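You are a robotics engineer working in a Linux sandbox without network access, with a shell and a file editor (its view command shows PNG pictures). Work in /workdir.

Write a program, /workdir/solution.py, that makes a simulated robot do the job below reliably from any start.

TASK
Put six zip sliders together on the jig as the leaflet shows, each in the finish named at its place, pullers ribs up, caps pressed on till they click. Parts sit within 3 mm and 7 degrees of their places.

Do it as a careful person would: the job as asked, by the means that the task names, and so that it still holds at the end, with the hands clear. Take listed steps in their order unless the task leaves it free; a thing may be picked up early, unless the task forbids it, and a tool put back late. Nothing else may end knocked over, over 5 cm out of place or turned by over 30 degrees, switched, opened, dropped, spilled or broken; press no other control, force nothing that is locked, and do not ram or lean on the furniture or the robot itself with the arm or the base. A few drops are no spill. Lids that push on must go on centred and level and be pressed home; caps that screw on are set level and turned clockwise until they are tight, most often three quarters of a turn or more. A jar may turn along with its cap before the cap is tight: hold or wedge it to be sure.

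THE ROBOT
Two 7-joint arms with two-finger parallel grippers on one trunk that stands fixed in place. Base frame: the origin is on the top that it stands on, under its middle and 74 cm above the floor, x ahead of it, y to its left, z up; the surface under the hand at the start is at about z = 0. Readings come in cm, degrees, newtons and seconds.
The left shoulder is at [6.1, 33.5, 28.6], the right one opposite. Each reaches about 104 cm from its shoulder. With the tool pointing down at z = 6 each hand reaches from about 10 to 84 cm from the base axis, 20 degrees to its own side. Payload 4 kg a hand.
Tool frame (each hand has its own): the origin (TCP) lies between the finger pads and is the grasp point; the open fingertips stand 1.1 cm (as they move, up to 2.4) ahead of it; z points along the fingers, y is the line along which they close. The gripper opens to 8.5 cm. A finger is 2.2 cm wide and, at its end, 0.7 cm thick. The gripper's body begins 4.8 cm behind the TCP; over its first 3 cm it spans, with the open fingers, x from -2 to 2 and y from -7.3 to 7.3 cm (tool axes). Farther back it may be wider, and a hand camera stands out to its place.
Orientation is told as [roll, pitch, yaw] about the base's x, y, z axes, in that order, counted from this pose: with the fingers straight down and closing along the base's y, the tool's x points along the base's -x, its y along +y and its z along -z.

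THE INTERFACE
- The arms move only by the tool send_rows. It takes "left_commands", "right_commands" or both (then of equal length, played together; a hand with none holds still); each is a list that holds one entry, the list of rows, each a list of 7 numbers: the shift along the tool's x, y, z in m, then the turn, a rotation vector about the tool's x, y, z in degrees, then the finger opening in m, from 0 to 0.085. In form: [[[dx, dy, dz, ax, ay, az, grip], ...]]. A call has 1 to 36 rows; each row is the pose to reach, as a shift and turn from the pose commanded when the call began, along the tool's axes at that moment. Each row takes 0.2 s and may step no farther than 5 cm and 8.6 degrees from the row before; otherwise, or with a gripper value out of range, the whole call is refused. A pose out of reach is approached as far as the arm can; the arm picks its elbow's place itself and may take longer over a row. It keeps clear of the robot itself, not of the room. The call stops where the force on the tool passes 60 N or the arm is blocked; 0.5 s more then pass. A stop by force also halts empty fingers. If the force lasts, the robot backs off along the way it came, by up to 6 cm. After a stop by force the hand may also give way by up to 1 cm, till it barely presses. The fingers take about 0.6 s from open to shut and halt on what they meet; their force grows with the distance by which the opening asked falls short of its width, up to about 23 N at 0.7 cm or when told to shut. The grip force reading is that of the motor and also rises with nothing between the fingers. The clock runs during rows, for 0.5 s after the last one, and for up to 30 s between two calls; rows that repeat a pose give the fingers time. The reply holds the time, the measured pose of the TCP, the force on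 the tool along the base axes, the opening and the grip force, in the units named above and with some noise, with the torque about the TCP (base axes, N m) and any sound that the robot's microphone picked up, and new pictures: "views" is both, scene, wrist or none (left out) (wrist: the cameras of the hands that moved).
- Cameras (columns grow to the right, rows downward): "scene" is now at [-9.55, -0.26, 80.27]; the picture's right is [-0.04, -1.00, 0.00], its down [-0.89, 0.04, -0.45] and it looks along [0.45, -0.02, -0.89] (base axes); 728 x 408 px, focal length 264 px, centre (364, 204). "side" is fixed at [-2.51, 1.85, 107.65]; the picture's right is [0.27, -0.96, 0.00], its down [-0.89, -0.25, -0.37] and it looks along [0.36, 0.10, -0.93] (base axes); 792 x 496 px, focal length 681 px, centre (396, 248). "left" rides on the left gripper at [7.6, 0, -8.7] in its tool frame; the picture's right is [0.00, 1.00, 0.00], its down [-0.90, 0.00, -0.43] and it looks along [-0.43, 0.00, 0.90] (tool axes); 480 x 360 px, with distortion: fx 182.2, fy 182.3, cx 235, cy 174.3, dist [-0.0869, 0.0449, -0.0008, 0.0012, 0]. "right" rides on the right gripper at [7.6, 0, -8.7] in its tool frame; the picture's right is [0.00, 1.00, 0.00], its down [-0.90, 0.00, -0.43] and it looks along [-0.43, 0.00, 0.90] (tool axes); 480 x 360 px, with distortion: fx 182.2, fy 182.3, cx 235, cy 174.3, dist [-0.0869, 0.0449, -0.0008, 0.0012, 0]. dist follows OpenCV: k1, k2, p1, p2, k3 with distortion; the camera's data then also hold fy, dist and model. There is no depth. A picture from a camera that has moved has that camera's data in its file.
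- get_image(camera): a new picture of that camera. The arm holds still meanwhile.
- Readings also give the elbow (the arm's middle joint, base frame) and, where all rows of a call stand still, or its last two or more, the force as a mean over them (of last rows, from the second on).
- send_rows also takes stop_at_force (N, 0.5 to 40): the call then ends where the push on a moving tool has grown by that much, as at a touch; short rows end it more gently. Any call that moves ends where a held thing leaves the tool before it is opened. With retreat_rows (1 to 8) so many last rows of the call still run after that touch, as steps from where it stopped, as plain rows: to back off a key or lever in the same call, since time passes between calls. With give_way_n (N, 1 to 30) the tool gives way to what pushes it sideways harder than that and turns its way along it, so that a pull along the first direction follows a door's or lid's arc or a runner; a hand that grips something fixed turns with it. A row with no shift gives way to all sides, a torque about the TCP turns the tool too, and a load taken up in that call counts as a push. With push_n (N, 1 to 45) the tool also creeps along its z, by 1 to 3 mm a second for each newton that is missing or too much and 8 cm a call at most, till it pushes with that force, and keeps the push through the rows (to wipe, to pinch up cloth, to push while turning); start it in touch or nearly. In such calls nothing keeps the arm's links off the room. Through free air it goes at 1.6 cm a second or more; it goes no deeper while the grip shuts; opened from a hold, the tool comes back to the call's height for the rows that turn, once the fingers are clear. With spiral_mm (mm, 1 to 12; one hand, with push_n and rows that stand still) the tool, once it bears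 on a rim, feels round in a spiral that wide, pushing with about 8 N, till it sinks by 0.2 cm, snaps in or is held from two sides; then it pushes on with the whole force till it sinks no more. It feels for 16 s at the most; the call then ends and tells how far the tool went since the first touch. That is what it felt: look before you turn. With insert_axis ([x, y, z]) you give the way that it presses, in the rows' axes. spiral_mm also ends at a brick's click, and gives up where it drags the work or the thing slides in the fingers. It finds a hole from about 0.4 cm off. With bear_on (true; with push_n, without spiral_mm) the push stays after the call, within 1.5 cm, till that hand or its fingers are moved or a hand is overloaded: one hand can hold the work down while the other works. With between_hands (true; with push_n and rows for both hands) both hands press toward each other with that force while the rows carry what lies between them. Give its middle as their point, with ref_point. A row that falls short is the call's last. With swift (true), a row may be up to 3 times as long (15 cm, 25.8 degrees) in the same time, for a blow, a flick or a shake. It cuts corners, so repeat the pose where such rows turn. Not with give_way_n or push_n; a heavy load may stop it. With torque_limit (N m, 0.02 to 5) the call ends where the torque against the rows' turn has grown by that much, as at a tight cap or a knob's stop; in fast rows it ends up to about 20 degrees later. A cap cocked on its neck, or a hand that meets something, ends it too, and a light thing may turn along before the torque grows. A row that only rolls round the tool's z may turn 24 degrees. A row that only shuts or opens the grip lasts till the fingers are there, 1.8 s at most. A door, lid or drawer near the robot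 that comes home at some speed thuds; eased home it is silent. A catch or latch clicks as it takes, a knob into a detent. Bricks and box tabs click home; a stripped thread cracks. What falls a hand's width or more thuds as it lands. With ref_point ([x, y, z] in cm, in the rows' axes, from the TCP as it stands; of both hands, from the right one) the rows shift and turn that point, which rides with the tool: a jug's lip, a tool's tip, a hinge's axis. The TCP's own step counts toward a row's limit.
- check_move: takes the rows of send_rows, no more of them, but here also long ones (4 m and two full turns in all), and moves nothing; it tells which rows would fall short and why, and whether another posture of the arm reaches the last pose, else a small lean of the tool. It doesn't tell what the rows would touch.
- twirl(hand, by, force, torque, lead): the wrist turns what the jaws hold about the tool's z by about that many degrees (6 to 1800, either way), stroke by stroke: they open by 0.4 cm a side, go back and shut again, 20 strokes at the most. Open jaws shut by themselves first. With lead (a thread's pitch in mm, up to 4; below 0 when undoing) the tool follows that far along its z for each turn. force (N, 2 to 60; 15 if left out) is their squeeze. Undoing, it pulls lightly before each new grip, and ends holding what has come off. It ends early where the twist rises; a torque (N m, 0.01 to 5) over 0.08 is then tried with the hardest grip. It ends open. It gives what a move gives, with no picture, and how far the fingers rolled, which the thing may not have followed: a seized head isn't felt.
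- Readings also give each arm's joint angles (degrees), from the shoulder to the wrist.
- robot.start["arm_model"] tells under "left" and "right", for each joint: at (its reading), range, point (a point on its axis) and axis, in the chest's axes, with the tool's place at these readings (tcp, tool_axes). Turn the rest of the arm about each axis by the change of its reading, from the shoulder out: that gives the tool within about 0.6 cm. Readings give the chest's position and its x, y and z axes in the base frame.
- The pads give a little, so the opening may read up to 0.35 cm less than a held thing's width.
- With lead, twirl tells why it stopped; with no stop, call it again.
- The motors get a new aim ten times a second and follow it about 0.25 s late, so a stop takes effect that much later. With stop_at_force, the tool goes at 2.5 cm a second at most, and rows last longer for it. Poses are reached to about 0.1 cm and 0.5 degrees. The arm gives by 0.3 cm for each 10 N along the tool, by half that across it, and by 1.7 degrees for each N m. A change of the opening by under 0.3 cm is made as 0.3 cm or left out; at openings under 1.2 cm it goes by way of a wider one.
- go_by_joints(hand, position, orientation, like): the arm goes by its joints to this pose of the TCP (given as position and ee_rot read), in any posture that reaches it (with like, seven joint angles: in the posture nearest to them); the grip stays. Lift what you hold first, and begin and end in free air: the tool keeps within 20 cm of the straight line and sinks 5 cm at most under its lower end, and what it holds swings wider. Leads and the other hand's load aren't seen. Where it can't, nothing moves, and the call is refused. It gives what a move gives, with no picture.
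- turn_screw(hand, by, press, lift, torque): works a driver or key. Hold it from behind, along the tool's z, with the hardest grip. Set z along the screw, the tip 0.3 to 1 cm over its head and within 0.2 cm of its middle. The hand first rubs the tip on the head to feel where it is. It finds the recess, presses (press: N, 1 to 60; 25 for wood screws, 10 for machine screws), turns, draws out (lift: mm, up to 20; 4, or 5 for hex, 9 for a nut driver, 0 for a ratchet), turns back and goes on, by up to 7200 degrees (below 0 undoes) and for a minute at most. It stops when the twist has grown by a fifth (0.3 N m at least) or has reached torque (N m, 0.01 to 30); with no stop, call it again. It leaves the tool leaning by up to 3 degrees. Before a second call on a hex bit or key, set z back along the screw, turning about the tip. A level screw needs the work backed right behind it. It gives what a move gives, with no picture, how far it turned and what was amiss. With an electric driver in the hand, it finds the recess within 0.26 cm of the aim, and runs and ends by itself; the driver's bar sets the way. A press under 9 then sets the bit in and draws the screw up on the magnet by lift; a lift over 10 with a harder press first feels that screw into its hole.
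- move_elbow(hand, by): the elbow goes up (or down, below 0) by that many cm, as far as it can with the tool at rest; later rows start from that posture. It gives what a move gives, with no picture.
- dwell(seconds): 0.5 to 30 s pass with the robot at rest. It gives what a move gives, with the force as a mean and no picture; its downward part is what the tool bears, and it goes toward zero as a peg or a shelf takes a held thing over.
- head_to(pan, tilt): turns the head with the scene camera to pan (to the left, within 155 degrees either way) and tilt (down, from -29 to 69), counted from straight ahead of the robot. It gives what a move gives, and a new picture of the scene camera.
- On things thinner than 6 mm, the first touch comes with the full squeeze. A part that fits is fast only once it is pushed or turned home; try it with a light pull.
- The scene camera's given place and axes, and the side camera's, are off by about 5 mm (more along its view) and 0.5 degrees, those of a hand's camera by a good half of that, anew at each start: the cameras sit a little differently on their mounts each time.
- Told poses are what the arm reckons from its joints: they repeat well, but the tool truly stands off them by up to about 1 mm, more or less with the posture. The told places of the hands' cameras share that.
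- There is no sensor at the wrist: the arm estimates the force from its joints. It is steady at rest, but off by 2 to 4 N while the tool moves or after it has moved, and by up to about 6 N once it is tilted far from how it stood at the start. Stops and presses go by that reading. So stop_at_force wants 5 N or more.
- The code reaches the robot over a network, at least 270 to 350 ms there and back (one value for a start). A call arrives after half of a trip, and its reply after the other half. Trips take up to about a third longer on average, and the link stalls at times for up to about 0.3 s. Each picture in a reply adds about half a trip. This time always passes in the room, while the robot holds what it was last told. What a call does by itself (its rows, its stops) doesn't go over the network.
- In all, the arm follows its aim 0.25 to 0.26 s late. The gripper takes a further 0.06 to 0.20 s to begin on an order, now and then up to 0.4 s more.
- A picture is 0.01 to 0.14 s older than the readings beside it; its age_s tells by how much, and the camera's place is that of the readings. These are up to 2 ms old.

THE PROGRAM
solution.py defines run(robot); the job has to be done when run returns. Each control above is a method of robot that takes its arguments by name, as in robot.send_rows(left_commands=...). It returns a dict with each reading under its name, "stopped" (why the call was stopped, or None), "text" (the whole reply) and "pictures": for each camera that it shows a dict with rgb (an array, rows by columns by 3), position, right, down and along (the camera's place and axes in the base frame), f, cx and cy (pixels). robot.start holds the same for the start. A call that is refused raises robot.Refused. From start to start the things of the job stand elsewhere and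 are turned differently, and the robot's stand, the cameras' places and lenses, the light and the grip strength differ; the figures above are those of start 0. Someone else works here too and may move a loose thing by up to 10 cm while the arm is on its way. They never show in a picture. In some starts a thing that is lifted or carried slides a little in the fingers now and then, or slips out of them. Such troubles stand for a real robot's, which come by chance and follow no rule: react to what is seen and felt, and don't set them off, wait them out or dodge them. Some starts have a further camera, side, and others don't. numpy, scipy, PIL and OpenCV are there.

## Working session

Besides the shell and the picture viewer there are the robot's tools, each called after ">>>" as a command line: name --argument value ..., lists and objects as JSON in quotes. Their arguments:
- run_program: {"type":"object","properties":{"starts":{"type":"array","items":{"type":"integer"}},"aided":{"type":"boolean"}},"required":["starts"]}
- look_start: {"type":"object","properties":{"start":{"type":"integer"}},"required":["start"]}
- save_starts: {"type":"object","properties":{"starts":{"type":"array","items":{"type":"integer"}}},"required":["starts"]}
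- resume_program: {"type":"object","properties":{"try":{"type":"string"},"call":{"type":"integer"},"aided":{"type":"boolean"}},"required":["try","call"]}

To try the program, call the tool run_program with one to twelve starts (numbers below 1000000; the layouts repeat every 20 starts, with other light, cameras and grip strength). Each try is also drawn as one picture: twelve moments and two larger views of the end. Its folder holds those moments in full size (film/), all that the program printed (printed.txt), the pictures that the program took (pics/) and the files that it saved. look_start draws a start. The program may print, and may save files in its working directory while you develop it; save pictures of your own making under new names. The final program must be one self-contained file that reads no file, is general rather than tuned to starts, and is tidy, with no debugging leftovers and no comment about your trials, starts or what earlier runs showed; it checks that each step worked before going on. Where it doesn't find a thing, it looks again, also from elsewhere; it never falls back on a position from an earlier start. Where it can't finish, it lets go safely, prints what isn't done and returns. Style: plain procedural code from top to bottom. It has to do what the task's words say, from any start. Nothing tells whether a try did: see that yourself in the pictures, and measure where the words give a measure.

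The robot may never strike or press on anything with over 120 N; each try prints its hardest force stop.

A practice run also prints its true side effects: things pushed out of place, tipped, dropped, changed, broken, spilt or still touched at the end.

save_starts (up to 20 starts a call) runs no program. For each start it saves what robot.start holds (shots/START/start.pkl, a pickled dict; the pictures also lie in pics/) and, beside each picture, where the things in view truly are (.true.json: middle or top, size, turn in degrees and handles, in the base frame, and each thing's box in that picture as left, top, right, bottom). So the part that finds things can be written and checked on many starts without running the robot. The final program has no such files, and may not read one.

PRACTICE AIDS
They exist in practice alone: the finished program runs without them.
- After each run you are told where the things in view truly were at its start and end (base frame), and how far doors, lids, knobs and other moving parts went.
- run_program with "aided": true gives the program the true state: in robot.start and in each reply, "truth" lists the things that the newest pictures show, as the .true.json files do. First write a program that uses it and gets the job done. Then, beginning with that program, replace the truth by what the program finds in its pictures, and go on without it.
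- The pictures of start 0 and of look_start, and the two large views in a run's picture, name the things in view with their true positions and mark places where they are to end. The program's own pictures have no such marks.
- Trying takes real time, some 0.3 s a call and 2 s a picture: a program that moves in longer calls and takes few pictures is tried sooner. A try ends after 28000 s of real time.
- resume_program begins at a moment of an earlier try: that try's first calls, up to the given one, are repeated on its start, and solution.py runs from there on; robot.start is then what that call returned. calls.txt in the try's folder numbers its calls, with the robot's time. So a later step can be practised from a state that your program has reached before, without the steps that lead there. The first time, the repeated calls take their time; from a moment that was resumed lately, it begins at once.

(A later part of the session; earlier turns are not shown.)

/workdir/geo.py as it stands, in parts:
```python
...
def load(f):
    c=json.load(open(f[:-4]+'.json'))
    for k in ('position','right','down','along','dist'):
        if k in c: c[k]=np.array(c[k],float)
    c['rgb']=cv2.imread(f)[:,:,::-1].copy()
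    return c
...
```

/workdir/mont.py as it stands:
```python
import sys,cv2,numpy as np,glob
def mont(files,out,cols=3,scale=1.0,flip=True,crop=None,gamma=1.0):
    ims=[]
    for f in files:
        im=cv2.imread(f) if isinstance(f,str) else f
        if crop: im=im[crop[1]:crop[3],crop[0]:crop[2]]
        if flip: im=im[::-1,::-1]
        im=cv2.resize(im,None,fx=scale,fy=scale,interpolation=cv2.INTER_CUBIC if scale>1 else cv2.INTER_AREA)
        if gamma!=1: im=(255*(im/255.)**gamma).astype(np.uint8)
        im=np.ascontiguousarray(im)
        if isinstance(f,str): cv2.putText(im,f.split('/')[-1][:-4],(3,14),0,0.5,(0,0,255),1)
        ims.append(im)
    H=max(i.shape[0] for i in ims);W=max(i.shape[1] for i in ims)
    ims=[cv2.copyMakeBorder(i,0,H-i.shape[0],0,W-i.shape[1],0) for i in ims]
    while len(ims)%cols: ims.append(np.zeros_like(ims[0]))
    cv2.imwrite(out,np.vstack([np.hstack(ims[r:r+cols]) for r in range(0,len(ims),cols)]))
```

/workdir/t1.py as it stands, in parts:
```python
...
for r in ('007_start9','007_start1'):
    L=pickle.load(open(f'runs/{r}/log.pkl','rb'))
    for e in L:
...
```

```bash
cd /workdir && mkdir -p src && cat > src/a_head.py <<'EOF'
"""Puts six zip sliders together on the jig, in the order that the leaflet shows.

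Lengths are in cm and angles in degrees. A pose is a 4 x 4 matrix in the base frame.
The jig's frame lies on its plate, at the holders' stops, with x along the holders.
A part's frame lies on its underside, with x the way it points on the jig.
"""
from itertools import product
from types import SimpleNamespace

import cv2
import numpy as np
from scipy.spatial.transform import Rotation

HANDS = ("left", "right")
DOWN = np.diag([-1.0, 1.0, -1.0])
CAMERA_AT = np.array([7.6, 0.0, -8.7])
CAMERA_AXES = np.array([[0.0, 1.0, 0.0], [-0.9031, 0.0, -0.4294], [-0.4294, 0.0, 0.9031]]).T

BOARD_TOP, RAIL_TOP, PLATE_TOP = 0.9, 1.8, 1.9
BOARD = (-12.0, 16.8, -32.75, 32.75)
PLATE = (-9.3, 4.1, -17.0, 17.0)
RAILS = [(x - 0.25, x + 0.25, -15.0, 15.0) for x in (10.4, 13.9)]
HOLDER_YS = 5.6 * (2.5 - np.arange(6))
SEAT = {"body": (-1.7, 0.0, 0.0), "puller": (0.925, 0.0, 1.1), "cap": (-1.94, 0.0, 1.1)}
CELL = 0.05


# ---------------------------------------------------------------- geometry

def frame(position=(0, 0, 0), axes=np.eye(3)):
    pose = np.eye(4)
    pose[:3, :3], pose[:3, 3] = axes, position
    return pose


def turn(x=0.0, y=0.0, z=0.0):
    return Rotation.from_rotvec([x, y, z], degrees=True).as_matrix()


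def apply(pose, points):
    return np.asarray(points, float) @ pose[:3, :3].T + pose[:3, 3]


def undo(pose, points):
    return (np.asarray(points, float) - pose[:3, 3]) @ pose[:3, :3]


def shifted(pose, x=0.0, y=0.0, z=0.0):
    return frame((x, y, z)) @ pose


def unit(vectors):
    return vectors / np.maximum(np.linalg.norm(vectors, axis=-1, keepdims=True), 1e-9)


def wrap(angle):
    return (angle + 180.0) % 360.0 - 180.0


def heading(vector):
    return np.degrees(np.arctan2(vector[1], vector[0]))


def angle_between(a, b):
    return np.degrees(np.arccos(np.clip(np.dot(unit(np.asarray(a)), unit(np.asarray(b))), -1, 1)))


def apart(a, b):
    """Distance between two points, seen from above."""
    return np.hypot(a[0] - b[0], a[1] - b[1])


def box_corners(xs, ys, zs):
    return np.array(list(product(xs, ys, zs)), float)


# ---------------------------------------------------------------- shapes

def rect(x0, x1, y0, y1):
    return np.array([(x0, y0), (x1, y0), (x1, y1), (x0, y1)], float)


def mirrored(half):
    half = np.array(half, float)
    return np.vstack([half * (1, -1), half[::-1]])


def along_line(a, b, spacing):
    count = max(1, round(np.linalg.norm(b - a) / spacing))
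    return a + (np.arange(count)[:, None] + 0.5) / count * (b - a)


def inside(shape, points):
    cells = np.clip(((points - shape.low) / CELL).astype(int), 0, np.array(shape.filled.shape) - 1)
    return shape.filled[cells[..., 0], cells[..., 1], cells[..., 2]]


def solid(slabs, spacing=0.2):
    """A shape made of slabs (bottom, top, outline, holes...): its voxels and points along its edges."""
    corners = np.array([(x, y, z) for z0, z1, outline, *_ in slabs for x, y in outline for z in (z0, z1)])
    low, high = corners.min(0), corners.max(0)
    shape = SimpleNamespace(low=low - 4 * CELL, middle=(low + high) / 2, size=high - low, corners=corners)
    shape.filled = np.zeros(np.ceil(shape.size / CELL + 8).astype(int), bool)
    edges = []
    for z0, z1, *rings in slabs:
        layer = np.zeros(4 * np.array(shape.filled.shape[:2]), np.uint8)
        cv2.fillPoly(layer, [np.round((ring - shape.low[:2])[:, ::-1] / CELL * 4).astype(np.int32) for ring in rings], 1)
        first, last = np.round((np.array([z0, z1]) - shape.low[2]) / CELL).astype(int)
        shape.filled[layer[2::4, 2::4] > 0, first:last] = True
        for ring in rings:
            for before, a, b in zip(np.roll(ring, 1, 0), ring, np.roll(ring, -1, 0)):
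                edges += [(np.append(a, z), np.append(b, z)) for z in (z0, z1)]
                if angle_between(a - before, b - a) > 60:
                    edges.append((np.append(a, z0), np.append(a, z1)))
    points, tangents = [], []
    for a, b in edges:
        line, tangent = along_line(a, b, spacing), unit(b - a)
        across = np.array([1.0, 0, 0]) if tangent[2] else np.cross(tangent, (0, 0, 1))
        around = [0.06 * (i * across + j * np.cross(tangent, across)) for i, j in product((-1, 1), repeat=2)]
        real = inside(shape, line[:, None] + around).sum(1) % 2 == 1
        points += list(line[real])
        tangents += [(b - a) / len(line)] * real.sum()
    shape.points, shape.tangents = np.array(points), np.array(tangents)
    return shape


def holder_slabs(y):
    return [(0.33, 0.77, rect(-2.25, 0.0, y - 0.6, y + 0.6)), (0.0, 0.77, rect(0.0, 2.2, y - 0.74, y + 0.74)),
            (0.0, 1.1, rect(2.2, 3.6, y - 1.2, y + 1.2)),
            (1.1, 1.55, rect(2.2, 3.6, y - 1.2, y - 1.0)), (1.1, 1.55, rect(2.2, 3.6, y + 1.0, y + 1.2))]


BODY_OUTLINE = mirrored([(-1.7, 0.68), (-1.3, 1.04), (-0.9, 1.17), (-0.5, 1.12), (-0.1, 1.0), (0.3, 0.87), (1.7, 0.86)])
PULLER_OUTLINE = mirrored([(-3.0, 0.85), (2.4, 0.85), (2.75, 0.77), (3.0, 0.46)])
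PULLER_WINDOW = rect(-2.73, -1.6, -0.595, 0.595)
CAP_OUTLINE = rect(-1.03, 1.03, -0.44, 0.44)
CAP_END = mirrored([(0.31, 0.27), (0.31, 0.44), (1.03, 0.44)]).tolist() + [(0.86, 0.27), (0.86, -0.27)]
SHAPES = {
    "body": solid([(0.0, 0.27, BODY_OUTLINE), (0.84, 1.1, BODY_OUTLINE), (0.27, 0.84, rect(-1.62, -0.7, -0.31, 0.31)),
                   (0.27, 0.84, rect(0.31, 1.7, 0.72, 0.86)), (0.27, 0.84, rect(0.31, 1.7, -0.86, -0.72)),
                   (1.1, 1.6, rect(-1.08, -0.56, -0.245, 0.245)), (1.1, 1.6, rect(0.085, 0.605, -0.245, 0.245))]),
    "puller": solid([(0.0, 0.28, PULLER_OUTLINE, PULLER_WINDOW, rect(2.33, 2.56, -0.34, 0.34))]),
    "cap": solid([(0.65, 0.83, CAP_OUTLINE), (0.41, 0.65, CAP_OUTLINE, rect(-0.86, 0.86, -0.27, 0.27))]
                 + [(0.0, 0.41, rect(*xs, *ys)) for xs in ((-1.03, -0.31), (0.31, 1.03)) for ys in ((-0.44, -0.27), (0.27, 0.44))]
                 + [(0.0, 0.41, rect(*xs, -0.3, 0.3)) for xs in ((-1.03, -0.86), (0.86, 1.03))], 0.15),
}
JIG = solid([(-1.0, 0.0, rect(*PLATE))] + [slab for y in HOLDER_YS for slab in holder_slabs(y)], 0.35)


def tip_depth(opening):
    """How far the fingertips stand ahead of the TCP."""
    return np.sqrt(5.7 ** 2 - (opening / 2 - 0.63) ** 2) - 3.285


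def pads(opening):
    tip = tip_depth(opening)
    return solid([(tip - 3.0, tip, rect(-1.1, 1.1, y, y + 0.75)) for y in (opening / 2, -opening / 2 - 0.75)], 0.15)
EOF
sed -i '/^CAP_END/d' src/a_head.py
cat > src/b_see.py <<'EOF'


# ---------------------------------------------------------------- pictures

def project(view, points):
    local = undo(view.pose, points)
    return local[..., :2] / np.maximum(local[..., 2:], 0.5) * view.focal + view.centre


def paint(view, mask, points, value):
    """Fills the outline that these points have in the picture."""
    hull = cv2.convexHull(np.round(8 * project(view, points)).astype(np.int32))
    cv2.fillConvexPoly(mask, hull, value, shift=3)


def sample(image, pixels):
    pixels = np.atleast_2d(pixels).astype(np.float32)
    values = cv2.remap(image, pixels.reshape(-1, pixels.shape[-2], 2), None, cv2.INTER_LINEAR)
    return values.reshape(pixels.shape[:-1] + image.shape[2:])


def gradients(image):
    return [cv2.Scharr(image, -1, dx, 1 - dx) / 32 for dx in (1, 0)]


def make_view(picture, tool, mount, opening):
    """A hand camera's picture without distortion, with its gradients and the part that the hand leaves free."""
    view = SimpleNamespace(tool=tool, pose=tool @ mount, focal=picture["f"], centre=np.array([picture["cx"], picture["cy"]]))
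    lens = np.array([[picture["f"], 0, picture["cx"]], [0, picture["fy"], picture["cy"]], [0, 0, 1]])
    straight = lens.copy()
    straight[1, 1] = picture["f"]
    size = picture["rgb"].shape[1::-1]
    source = cv2.initUndistortRectifyMap(lens, np.array(picture["dist"]), None, straight, size, cv2.CV_32FC2)[0]
    view.rgb = cv2.remap(picture["rgb"], source, None, cv2.INTER_CUBIC, borderMode=cv2.BORDER_REPLICATE)
    mix = np.array([[0.33, 0.34, 0.33], [0.7, -0.7, 0.0], [0.45, 0.45, -0.9]], np.float32)
    view.image = cv2.GaussianBlur(view.rgb.astype(np.float32) @ mix.T, (0, 0), 0.7)
    view.du, view.dv = gradients(view.image)
    view.grain = 2.0 + 3.0 * np.median(np.linalg.norm(view.du, axis=2))
    view.free = ((source > 3) & (source < np.array(size) - 4)).all(2).astype(np.float32)
    tip, half = tip_depth(opening), opening / 2
    blocks = [box_corners((-3.9, 3.9), (-7.5, 7.5), (-9.5, -7.0)), box_corners((-2.1, 2.1), (-7.5, 7.5), (-7.0, -4.6))]
    for side in (-1, 1):
        blocks += [box_corners((-1.2, 1.2), (side * (half - 0.1), side * (half + 0.9)), (tip - 3.9, tip + 0.1)),
                   box_corners((-1.0, 1.0), (side * (half + 0.7), side * (half + 1.7)), (tip - 3.9, tip - 0.6)),
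                   np.vstack([box_corners((-1.6, 1.6), (side * half, side * (half + 3.4)), [tip - 3.2]),
                              box_corners((-2.1, 2.1), (side * 0.4, side * 7.6), [-5.5])])]
    for block in blocks:
        paint(view, view.free, apply(tool, block), 0)
    return view


# ---------------------------------------------------------------- fitting shapes to pictures

def in_sight(shape, pose, view, hides):
    """The edge points of a shape that a view shows, with what each one counts for."""
    points, eye = apply(pose, shape.points), view.pose[:3, 3]
    pixels = project(view, points)
    free = np.flatnonzero(sample(view.free, pixels)[0] > 0.9)
    toward = unit(eye - points[free])[:, None] * np.geomspace(0.12, 4.0, 22)[:, None]
    local = toward @ pose[:3, :3]
    clear = ~inside(shape, shape.points[free, None] + local).any(1)
    clear[clear] = ~hides(points[free[clear], None] + toward[clear])
    seen = free[clear]
    outline = ~inside(shape, shape.points[seen, None] - local[clear, 1:]).any(1)
    strokes = project(view, points[seen] + shape.tangents[seen] @ pose[:3, :3].T) - pixels[seen]
    lengths, ways = np.linalg.norm(strokes, axis=1), unit(strokes)
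    gaps = pixels[seen, None] - pixels[seen]
    along = np.abs((gaps * ways[:, None]).sum(2))
    across = np.abs(gaps[..., 0] * ways[:, None, 1] - gaps[..., 1] * ways[:, None, 0])
    crowd = np.clip(1 - along / np.maximum(lengths, 0.1), 0, 1) * np.exp(-(across / 1.6) ** 2) * (ways @ ways.T) ** 4
    return SimpleNamespace(seen=seen, weights=lengths / np.maximum(crowd.sum(1), 1), outline=outline,
                           normals=ways[:, ::-1] * (1, -1))


def nearest_edges(view, pixels, normals, reach):
    """For each point, the offset along its normal of the picture's best edge, and how good that edge is (0 to 1)."""
    offsets = np.arange(-2.4 * reach - 0.6, 2.4 * reach + 0.9, 0.6)
    spots = pixels[:, None] + offsets[:, None] * normals[:, None]
    du, dv = sample(view.du, spots), sample(view.dv, spots)
    nu, nv = normals[:, 0, None, None], normals[:, 1, None, None]
    across, along = np.linalg.norm(du * nu + dv * nv, axis=2), np.linalg.norm(du * nv - dv * nu, axis=2)
    left, mid, right = across[:, :-2], across[:, 1:-1], across[:, 2:]
    where = offsets[1:-1] + 0.3 * np.clip((right - left) / np.maximum(2 * mid - left - right, 1e-6), -1, 1)
    strength = np.maximum(mid - 0.8 * along[:, 1:-1], 0) * (mid >= left) * (mid >= right)
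    merit = strength / (strength + view.grain) * np.exp(-0.5 * (where / reach) ** 2)
    best = np.arange(len(merit)), merit.argmax(1)
    return where[best], merit[best]


def motion(arms):
    """How points move with a shift (cm) and a turn (degrees) about the place that their arms start from."""
    spins = np.radians(np.cross(np.eye(3), arms[:, None])).transpose(0, 2, 1)
    return np.concatenate([np.broadcast_to(np.eye(3), spins.shape), spins], axis=2)


def fit(shape, pose, views, slack, hides, reaches=(3.0, 2.0, 1.4, 1.0, 0.8), floor=None):
    """Moves a shape till its edges lie on those of the pictures.

    slack: how far it may go along and about the base's axes. floor: heights that it has to rest on.
    Gives its pose, a score to compare with other fits, and for each view the share of its outline that was found.
    """
    stiffness, moved = np.diag(1 / np.square(slack)), np.zeros(6)
    for reach in reaches:
        sights = [(view, in_sight(shape, pose, view, hides)) for view in views]
        for _ in range(2):
            middle = apply(pose, shape.middle)
            matrix, pull = stiffness.copy(), -stiffness @ moved
            for view, sight in sights:
                if len(sight.seen):
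                    points = apply(pose, shape.points[sight.seen])
                    pixels = project(view, points)
                    offsets, merit = nearest_edges(view, pixels, sight.normals, reach)
                    slope = np.column_stack([sight.normals, -((pixels - view.centre) * sight.normals).sum(1) / view.focal])
                    slope = slope @ view.pose[:3, :3].T * view.focal / undo(view.pose, points)[:, 2:]
                    rows = np.einsum("ni,nij->nj", slope, motion(points - middle))
                    weighted = rows.T * sight.weights * merit ** 2 * 0.5 / reach
                    matrix, pull = matrix + weighted @ rows, pull + weighted @ offsets
            if floor:
                points = apply(pose, shape.points)
                gaps = points[:, 2] - floor(points)
                row = motion(points[[gaps.argmin()]] - middle)[0, 2]
                matrix, pull = matrix + 60 * np.outer(row, row), pull - 60 * row * np.clip(gaps.min(), -0.3, 0.3)
            step = np.linalg.solve(matrix, pull)
            pose = frame(middle + step[:3], turn(*step[3:])) @ frame(-middle) @ pose
            moved += step
    score, shares = 0.0, []
    for view in views:
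        sight = in_sight(shape, pose, view, hides)
        if not sight.outline.any():
            shares.append(0.0)
            continue
        merit = nearest_edges(view, project(view, apply(pose, shape.points[sight.seen])), sight.normals, 0.9)[1]
        scale = np.linalg.norm(apply(pose, shape.middle) - view.pose[:3, 3]) / view.focal
        score += scale * sight.weights @ (merit - np.where(sight.outline, 0.3, 0.15))
        shares.append(np.average(merit[sight.outline], weights=sight.weights[sight.outline] + 1e-6))
    return SimpleNamespace(pose=pose, score=score, shares=shares)


def nothing(rays):
    return np.zeros(len(rays), bool)
EOF
cat > dv.py <<'EOF'
"""dev helpers on top of the src pieces"""
import os,glob,pickle,time,sys
os.environ['OMP_NUM_THREADS']='1';os.environ['OPENBLAS_NUM_THREADS']='1'
for _f in sorted(glob.glob('/workdir/src/[a-y]_*.py')): exec(compile(open(_f).read(),_f,'exec'))
from mont import mont
cv2.setNumThreads(1)
RUNS=sorted(glob.glob('/workdir/runs/007_*'))+sorted(glob.glob('/workdir/runs/016_*'))
def log(r): return pickle.load(open(r+'/log.pkl','rb'))
NOMINAL=frame(CAMERA_AT,CAMERA_AXES)
def overlay(view,items,centre=None,half=(42,42),s=4,text='',hides=None,gamma=.75):
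    if centre is None: centre=apply(items[0][1],items[0][0].middle)
    u=np.clip(project(view,centre).round().astype(int),half,np.array([480,360])-half); o=u-half
    im=view.rgb[o[1]:u[1]+half[1],o[0]:u[0]+half[0],::-1]
    im=cv2.resize(np.ascontiguousarray(im),None,fx=s,fy=s,interpolation=cv2.INTER_CUBIC); im=(255*(im/255.)**gamma).astype(np.uint8)
    for shape,pose in items:
        g=in_sight(shape,pose,view,hides or nothing)
        for i,ol in zip(g.seen,g.outline):
            a,b=[((project(view,apply(pose,shape.points[i]+k*shape.tangents[i]))-o+.5)*s-.5)*16 for k in(-.25,.25)]
            cv2.line(im,tuple(a.astype(int).tolist()),tuple(b.astype(int).tolist()),(255,0,255) if ol else (255,255,0),1,cv2.LINE_AA,4)
    im=np.ascontiguousarray(im[::-1,::-1])
    for k,t in enumerate(text.split('\n')): cv2.putText(im,t,(2,12+13*k),0,0.42,(0,0,255),1,cv2.LINE_AA)
    return im
def show(ims,cols,out='/workdir/v/a.png'): mont(ims,out,cols=cols,flip=False)
np.set_printoptions(precision=2,suppress=True,linewidth=200)
EOF
cat > t2.py <<'EOF'
from dv import *
ims=[]
P=pads(8.53)
for r in RUNS:
    L=log(r)
    for h in HANDS:
        out=[]
        E=[e for e in L if e['tag']=='survey' and e['hand']==h]
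        V=[make_view(e['cam'],np.eye(4),NOMINAL,e['width']) for e in E]
        free=V[0].free.copy()
        for v in V: v.free[:]=1
        t=time.time()
        for vs in [[v] for v in V[:2]]+[V]:
            f=fit(P,np.eye(4),vs,(.5,.5,.5,.01,.01,.01),nothing,reaches=(5,3,2,1.4,1,.8))
            out.append(f.pose[:3,3])
        print(r[-12:],h,*out,np.round(f.shares,2),round(V[0].grain,1),E[0]['width'])
        if len(ims)<8:
            for y in(-4.6,4.6): ims.append(overlay(V[1],[(P,f.pose)],centre=(0,y,0),half=(30,36),s=6))
m=V[1].rgb[:,:,::-1].copy(); m[free==0,2]=160
show(ims,4); cv2.imwrite('v/b.png',m)
EOF
python3 t2.py
```

```text
s/007_start1 left [ 0.   -0.3   0.17] [ 0.   -0.29  0.17] [ 0.   -0.3   0.17] [0.79 0.84 0.04 0.72] 4.5 8.52
s/007_start1 right [-0.   -0.08  0.05] [ 0.   -0.07  0.04] [-0.   -0.08  0.05] [0.58 0.61 0.65 0.58] 5.1 8.52
s/007_start9 left [ 0.   -0.07  0.04] [-0.   -0.07  0.05] [ 0.   -0.07  0.04] [0.73 0.81 0.06 0.7 ] 3.5 8.51
s/007_start9 right [-0.   -0.12  0.07] [-0.   -0.13  0.08] [-0.   -0.13  0.08] [0.6  0.73 0.77 0.  ] 4.8 8.51
/016_start20 left [-0.    0.07 -0.04] [-0.    0.07 -0.04] [-0.    0.07 -0.04] [0.55 0.55 0.56 0.53] 4.7 8.52
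/016_start20 right [-0.   -0.03  0.02] [ 0.   -0.02  0.01] [ 0.   -0.03  0.02] [0.62 0.71 0.69 0.74] 3.4 8.52
/016_start23 left [ 0.   -0.25  0.15] [ 0.   -0.25  0.15] [-0.   -0.26  0.15] [0.74 0.84 0.06 0.77] 3.3 8.51
/016_start23 right [ 0.    0.1  -0.06] [ 0.    0.1  -0.06] [ 0.    0.1  -0.07] [0.64 0.7  0.68 0.69] 4.2 8.51
/016_start25 left [ 0.   -0.14  0.09] [-0.   -0.14  0.08] [-0.   -0.15  0.09] [0.76 0.84 0.24 0.72] 4.1 8.51
/016_start25 right [ 0.    0.19 -0.12] [ 0.    0.19 -0.13] [-0.    0.19 -0.13] [0.71 0.7  0.76 0.73] 3.6 8.51
/016_start27 left [ 0.    0.04 -0.03] [ 0.    0.05 -0.03] [ 0.    0.04 -0.03] [0.7  0.82 0.09 0.75] 3.3 8.51
/016_start27 right [-0.   -0.05  0.03] [-0.   -0.04  0.02] [-0.   -0.05  0.03] [0.56 0.65 0.62 0.65] 4.0 8.51
/016_start32 left [-0.   -0.09  0.06] [-0.   -0.09  0.06] [-0.   -0.1   0.06] [0.74 0.78 0.02 0.7 ] 4.3 8.53
/016_start32 right [-0.   -0.22  0.13] [-0.   -0.22  0.13] [-0.   -0.22  0.13] [0.63 0.71 0.68 0.66] 4.5 8.53
/016_start35 left [-0.    0.06 -0.04] [-0.    0.07 -0.05] [-0.    0.07 -0.05] [0.68 0.81 0.02 0.71] 3.9 8.52
/016_start35 right [ 0.    0.04 -0.03] [ 0.    0.04 -0.03] [ 0.    0.04 -0.03] [0.67 0.68 0.61 0.67] 3.6 8.52
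/016_start37 left [-0.   -0.08  0.05] [-0.   -0.08  0.05] [-0.   -0.09  0.05] [0.65 0.78 0.   0.63] 3.5 8.51
/016_start37 right [ 0.    0.23 -0.15] [-0.    0.24 -0.16] [-0.    0.23 -0.16] [0.63 0.69 0.65 0.68] 3.3 8.51
/016_start39 left [ 0.    0.25 -0.17] [ 0.   -0.33  0.19] [ 0.    0.26 -0.18] [0.67 0.69 0.69 0.64] 4.6 8.51
/016_start39 right [ 0.    0.05 -0.03] [ 0.    0.03 -0.02] [ 0.    0.04 -0.03] [0.68 0.48 0.55 0.66] 3.7 8.51
```

View /workdir/v/a.png

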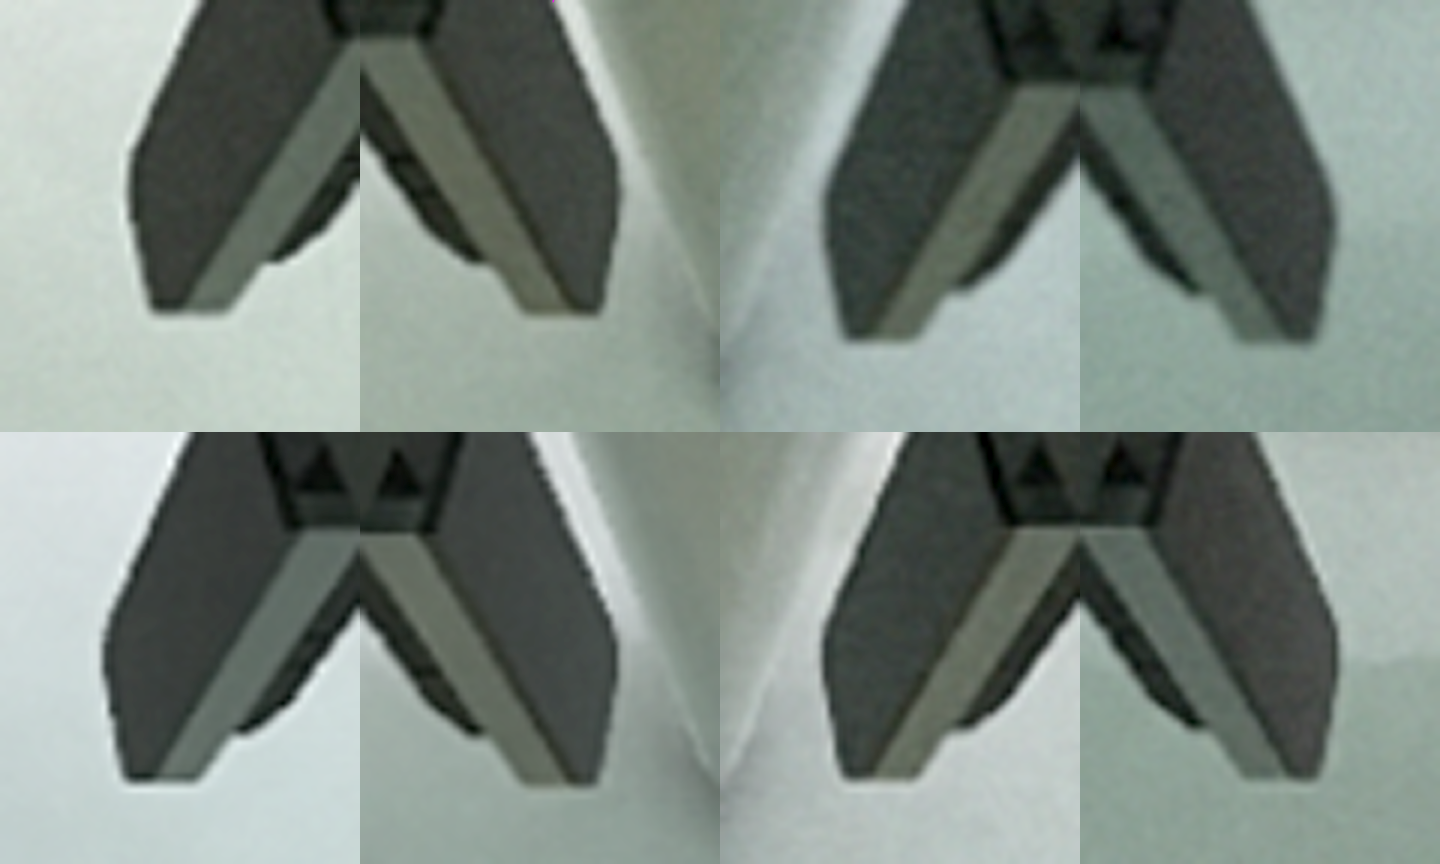

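View /workdir/v/b.png

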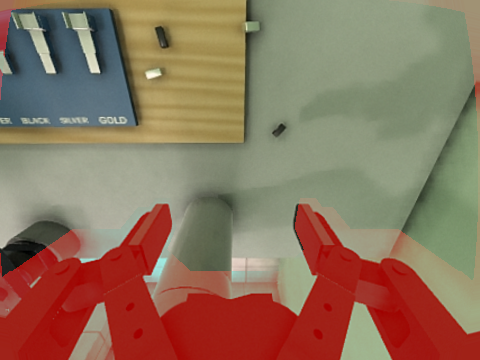

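```bash
cd /workdir && sed -i 's/sample(view.free, pixels)\[0\]/sample(view.free, pixels)/; s/pixels = np.atleast_2d(pixels).astype(np.float32)/pixels = pixels.astype(np.float32)/' src/b_see.py && sed -i 's/if len(ims)<8/if len(ims)<4/; s/half=(30,36),s=6/half=(30,36),s=7/' t2.py && python3 t2.py
```

```text
s/007_start1 left [ 0.05 -0.2  -0.32] [ 0.04 -0.2  -0.32] [ 0.05 -0.19 -0.33] [0.28 0.28 0.23 0.25] 4.5 8.52
s/007_start1 right [ 0.   -0.03  0.07] [ 0.05 -0.03  0.07] [ 0.05 -0.03  0.07] [0.29 0.31 0.27 0.29] 5.1 8.52
s/007_start9 left [-0.11 -0.04  0.13] [-0.11 -0.04  0.15] [-0.11 -0.04  0.14] [0.48 0.49 0.43 0.45] 3.5 8.51
s/007_start9 right [-0.13 -0.05  0.17] [ 0.11 -0.04  0.16] [ 0.11 -0.04  0.15] [0.26 0.27 0.23 0.28] 4.8 8.51
/016_start20 left [-0.29 -0.11 -0.06] [-0.18 -0.06 -0.24] [-0.18 -0.05 -0.24] [0.23 0.24 0.23 0.22] 4.7 8.52
/016_start20 right [ 0.31 -0.18 -0.14] [-0.09  0.06  0.23] [ 0.1  -0.05 -0.04] [0.33 0.35 0.34 0.33] 3.4 8.52
/016_start23 left [ 0.08 -0.27 -0.11] [ 0.05 -0.27 -0.12] [ 0.1  -0.28 -0.11] [0.44 0.44 0.35 0.42] 3.3 8.51
/016_start23 right [ 0.36 -0.08 -0.37] [ 0.35 -0.08 -0.37] [ 0.35 -0.08 -0.37] [0.47 0.47 0.43 0.46] 4.2 8.51
/016_start25 left [ 0.08 -0.05 -0.16] [ 0.1  -0.06 -0.15] [ 0.1  -0.05 -0.16] [0.32 0.29 0.27 0.3 ] 4.1 8.51
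/016_start25 right [ 0.15  0.15 -0.1 ] [0.17 0.17 0.  ] [0.17 0.17 0.  ] [0.25 0.25 0.27 0.26] 3.6 8.51
/016_start27 left [ 0.03  0.06 -0.34] [ 0.05  0.05 -0.34] [ 0.05  0.06 -0.33] [0.36 0.35 0.26 0.34] 3.3 8.51
/016_start27 right [0.07 0.05 0.04] [0.04 0.05 0.04] [0.07 0.05 0.05] [0.29 0.29 0.25 0.28] 4.0 8.51
/016_start32 left [-0.16  0.01  0.07] [-0.13  0.05 -0.04] [-0.09  0.06 -0.03] [0.25 0.28 0.24 0.28] 4.3 8.53
/016_start32 right [ 0.24 -0.16 -0.33] [ 0.22 -0.18 -0.29] [ 0.22 -0.18 -0.3 ] [0.26 0.27 0.2  0.25] 4.5 8.53
/016_start35 left [ 0.12 -0.    0.02] [ 0.12 -0.01  0.01] [ 0.11 -0.01  0.02] [0.47 0.46 0.41 0.44] 3.9 8.52
/016_start35 right [-0.08 -0.08 -0.22] [-0.09 -0.09 -0.22] [-0.09 -0.08 -0.22] [0.27 0.28 0.22 0.26] 3.6 8.52
/016_start37 left [-0.09  0.07 -0.11] [-0.11  0.07 -0.1 ] [-0.09  0.08 -0.1 ] [0.29 0.28 0.24 0.26] 3.5 8.51
/016_start37 right [-0.09  0.3   0.02] [-0.02  0.29  0.01] [0.   0.28 0.01] [0.34 0.34 0.28 0.31] 3.3 8.51
/016_start39 left [ 0.06 -0.32 -0.28] [ 0.15 -0.33 -0.28] [ 0.18 -0.31 -0.29] [0.29 0.31 0.26 0.28] 4.6 8.51
/016_start39 right [-0.23 -0.13 -0.02] [-0.31 -0.19  0.11] [-0.27 -0.15  0.03] [0.35 0.38 0.35 0.35] 3.7 8.51
```

View /workdir/v/a.png

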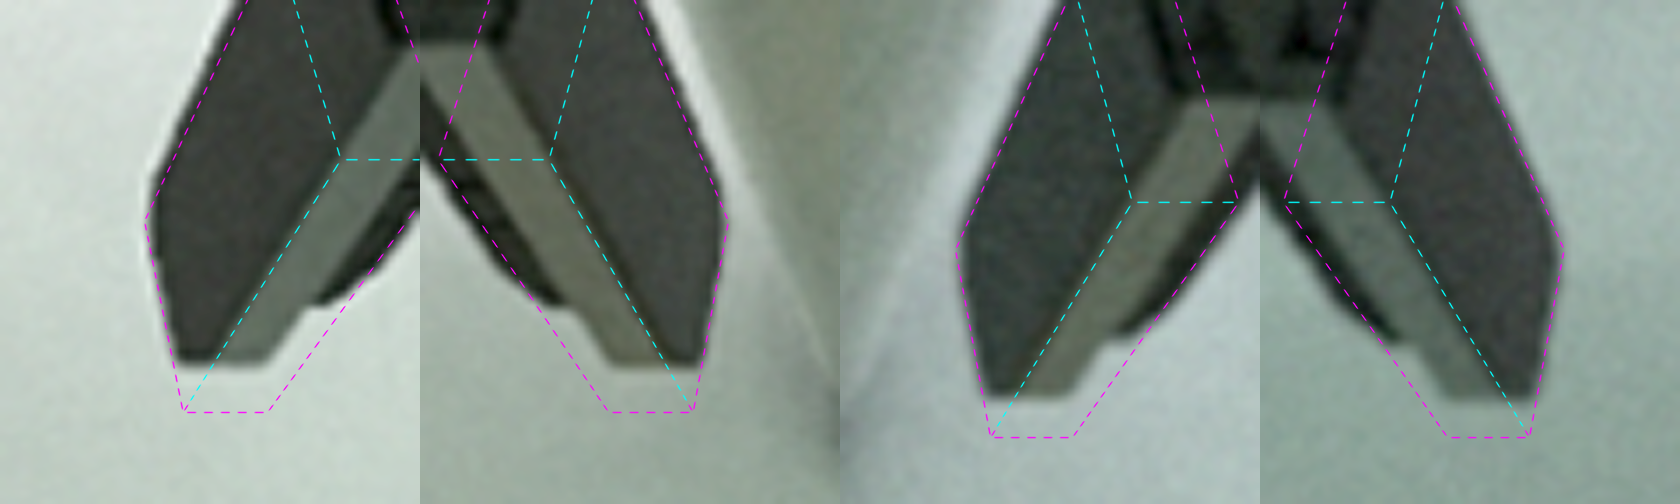

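```bash
cd /workdir && cat > t3.py <<'EOF'
from dv import *
from scipy.optimize import minimize
V=[]
for r in RUNS:
    L=log(r)
    for h in HANDS:
        e=[e for e in L if e['tag']=='survey' and e['hand']==h][1]
        v=make_view(e['cam'],np.eye(4),NOMINAL,e['width']); v.free[:]=1; V.append(v)
def mk(hw,th,tip,ln,gap=8.52):
    S=solid([(tip-ln,tip,rect(-hw,hw,y,y+th)) for y in (gap/2,-gap/2-th)],0.15)
    p=S.points; inner=np.abs(p[:,1])<gap/2+0.01
    keep=(inner&(p[:,2]>tip-ln+0.6))|((p[:,2]>tip-0.01)&(p[:,0]>hw-.01))|((p[:,2]>tip-.5)&(p[:,0]>0))
    S.points,S.tangents=p[keep],S.tangents[keep]
    return S
for hw in (.7,.75,.8,.85,.9,1.0):
  for th in (.65,):
    S=mk(hw,th,1.1,3.75); F=[]
    for v in V:
        F.append(max((fit(S,frame(d),[v],(.5,.5,.5,.01,.01,.01),nothing,reaches=(4,2,1.2,.8)) for d in [(0,0,0),(.3,0,0),(-.3,0,0)]),key=lambda f:f.score))
    T=np.array([f.pose[:3,3] for f in F])
    print(hw,th,round(np.mean([f.score for f in F]),2),np.mean([f.shares for f in F]).round(2),T.mean(0),T.std(0))
    if hw==.75: ims=[overlay(V[k],[(S,F[k].pose)],centre=(0,y,0),half=(30,36),s=7) for k in (2,3) for y in(-4.6,4.6)]
show(ims,4)
EOF
python3 t3.py
```

```text
0.7 0.65 3.35 0.67 [-0.33 -0.04 -0.03] [0.26 0.12 0.23]
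0.75 0.65 3.36 0.67 [-0.3  -0.05 -0.04] [0.25 0.12 0.23]
0.8 0.65 3.23 0.66 [-0.23 -0.08 -0.07] [0.28 0.11 0.3 ]
0.85 0.65 3.44 0.7 [-0.24 -0.07 -0.03] [0.23 0.14 0.25]
0.9 0.65 3.9 0.74 [-0.18 -0.07  0.  ] [0.22 0.14 0.25]
1.0 0.65 4.95 0.78 [-0.12 -0.06 -0.07] [0.22 0.15 0.24]
```

View /workdir/v/a.png

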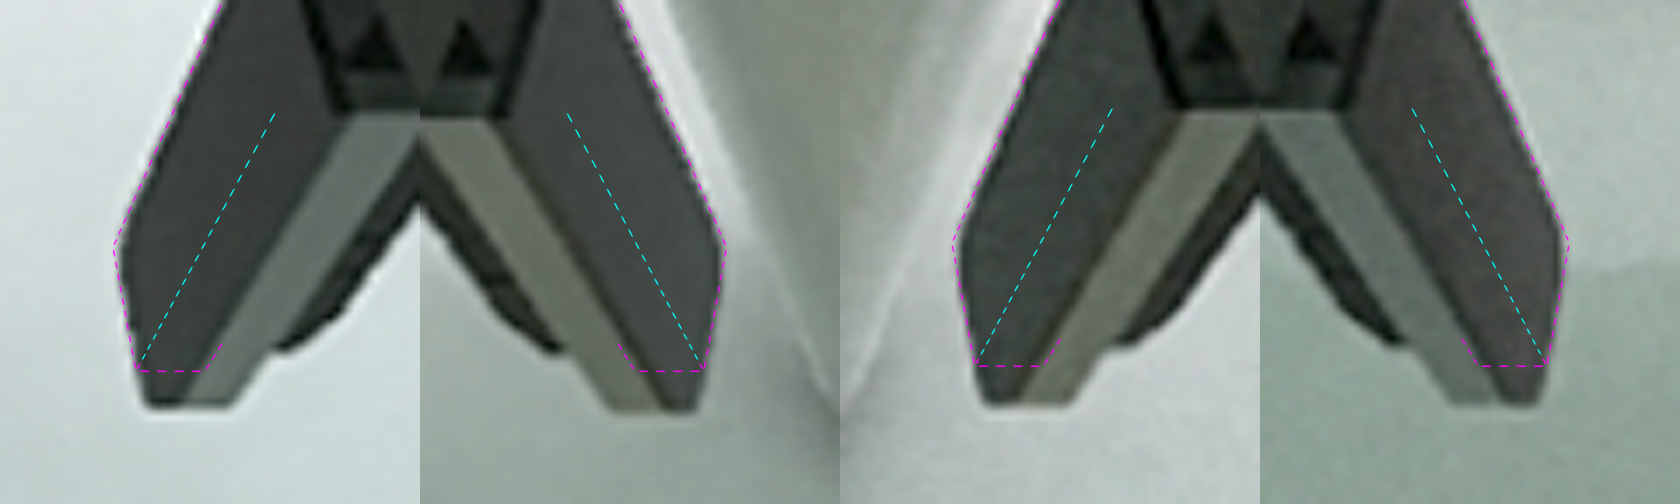

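```bash
cd /workdir && cat > t3.py <<'EOF'
from dv import *
V=[]
for r in RUNS:
    L=log(r)
    for h in HANDS:
        e=[e for e in L if e['tag']=='survey' and e['hand']==h][1]
        v=make_view(e['cam'],np.eye(4),NOMINAL,e['width']); v.free[:]=1; V.append(v)
def wire(paths):
    P,T=[],[]
    for path in paths:
        for a,b in zip(path,path[1:]):
            l=along_line(a,b,.15); P+=list(l); T+=[(b-a)/len(l)]*len(l)
    return SimpleNamespace(points=np.array(P),tangents=np.array(T),low=np.zeros(3),filled=np.zeros((1,1,1),bool),middle=np.zeros(3))
def mk(hw,t1,th,ln,tip=1.1,g=4.26):
    paths=[[(-hw,g,tip-2.5),(-hw,g,tip),(hw,g,tip),(hw,g+th,tip),(hw,g+th,tip-.7)],[(hw,g+t1,tip),(hw,g+t1,tip-ln),(hw,g+th,tip-ln)]]
    return wire([np.array(p)*(1,s,1) for p in paths for s in(1,-1)])
p=np.array([1.0,.3,.7,3.7]); T=[np.eye(4)]*len(V)
def ev(p,T,first=False):
    S=mk(*p)
    if first: return S,[max((fit(S,frame(d),[v],(.5,.5,.5,.01,.01,.01),nothing,reaches=(4,2,1.2,.8)) for d in [(0,0,0),(.3,0,0),(-.3,0,0)]),key=lambda f:f.score) for v in V]
    return S,[fit(S,t,[v],(.5,.5,.5,.01,.01,.01),nothing,reaches=(1.5,.8)) for v,t in zip(V,T)]
sc=lambda F:np.mean([f.shares[0] for f in F])
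S,F=ev(p,T,True); T=[f.pose for f in F]; best=sc(F)
for st in (.06,.06,.03,.03,.015):
    for k in range(4):
        for s in(1,-1):
            q=p.copy(); q[k]+=s*st*(2 if k==3 else 1); S2,F2=ev(q,T)
            if sc(F2)>best: best,p,S,F=sc(F2),q,S2,F2; T=[f.pose for f in F]; break
X=np.array([t[:3,3] for t in T]); print(p,best,X.mean(0),X.std(0)); print(X.T)
show([overlay(V[k],[(S,F[k].pose)],centre=(0,y,0),half=(30,36),s=7) for k in (2,3) for y in(-4.6,4.6)],4)
EOF
python3 t3.py
```

```text
[0.97 0.3  0.81 3.49] 0.7850410702010524 [-0.15 -0.06 -0.04] [0.21 0.16 0.24]
[[-0.28 -0.21 -0.13 -0.2  -0.46  0.3  -0.02  0.36 -0.16 -0.13 -0.18 -0.24 -0.4  -0.    0.11 -0.34 -0.4  -0.22 -0.11 -0.33]
 [-0.19 -0.01 -0.03 -0.04 -0.11 -0.19 -0.27 -0.09 -0.08  0.19  0.09  0.05  0.07 -0.23 -0.01 -0.16  0.08  0.32 -0.31 -0.21]
 [-0.37  0.04  0.09  0.11  0.36 -0.19 -0.2  -0.43 -0.21 -0.01 -0.37  0.03 -0.06  0.24 -0.03  0.36 -0.15 -0.02 -0.33  0.3 ]]
```

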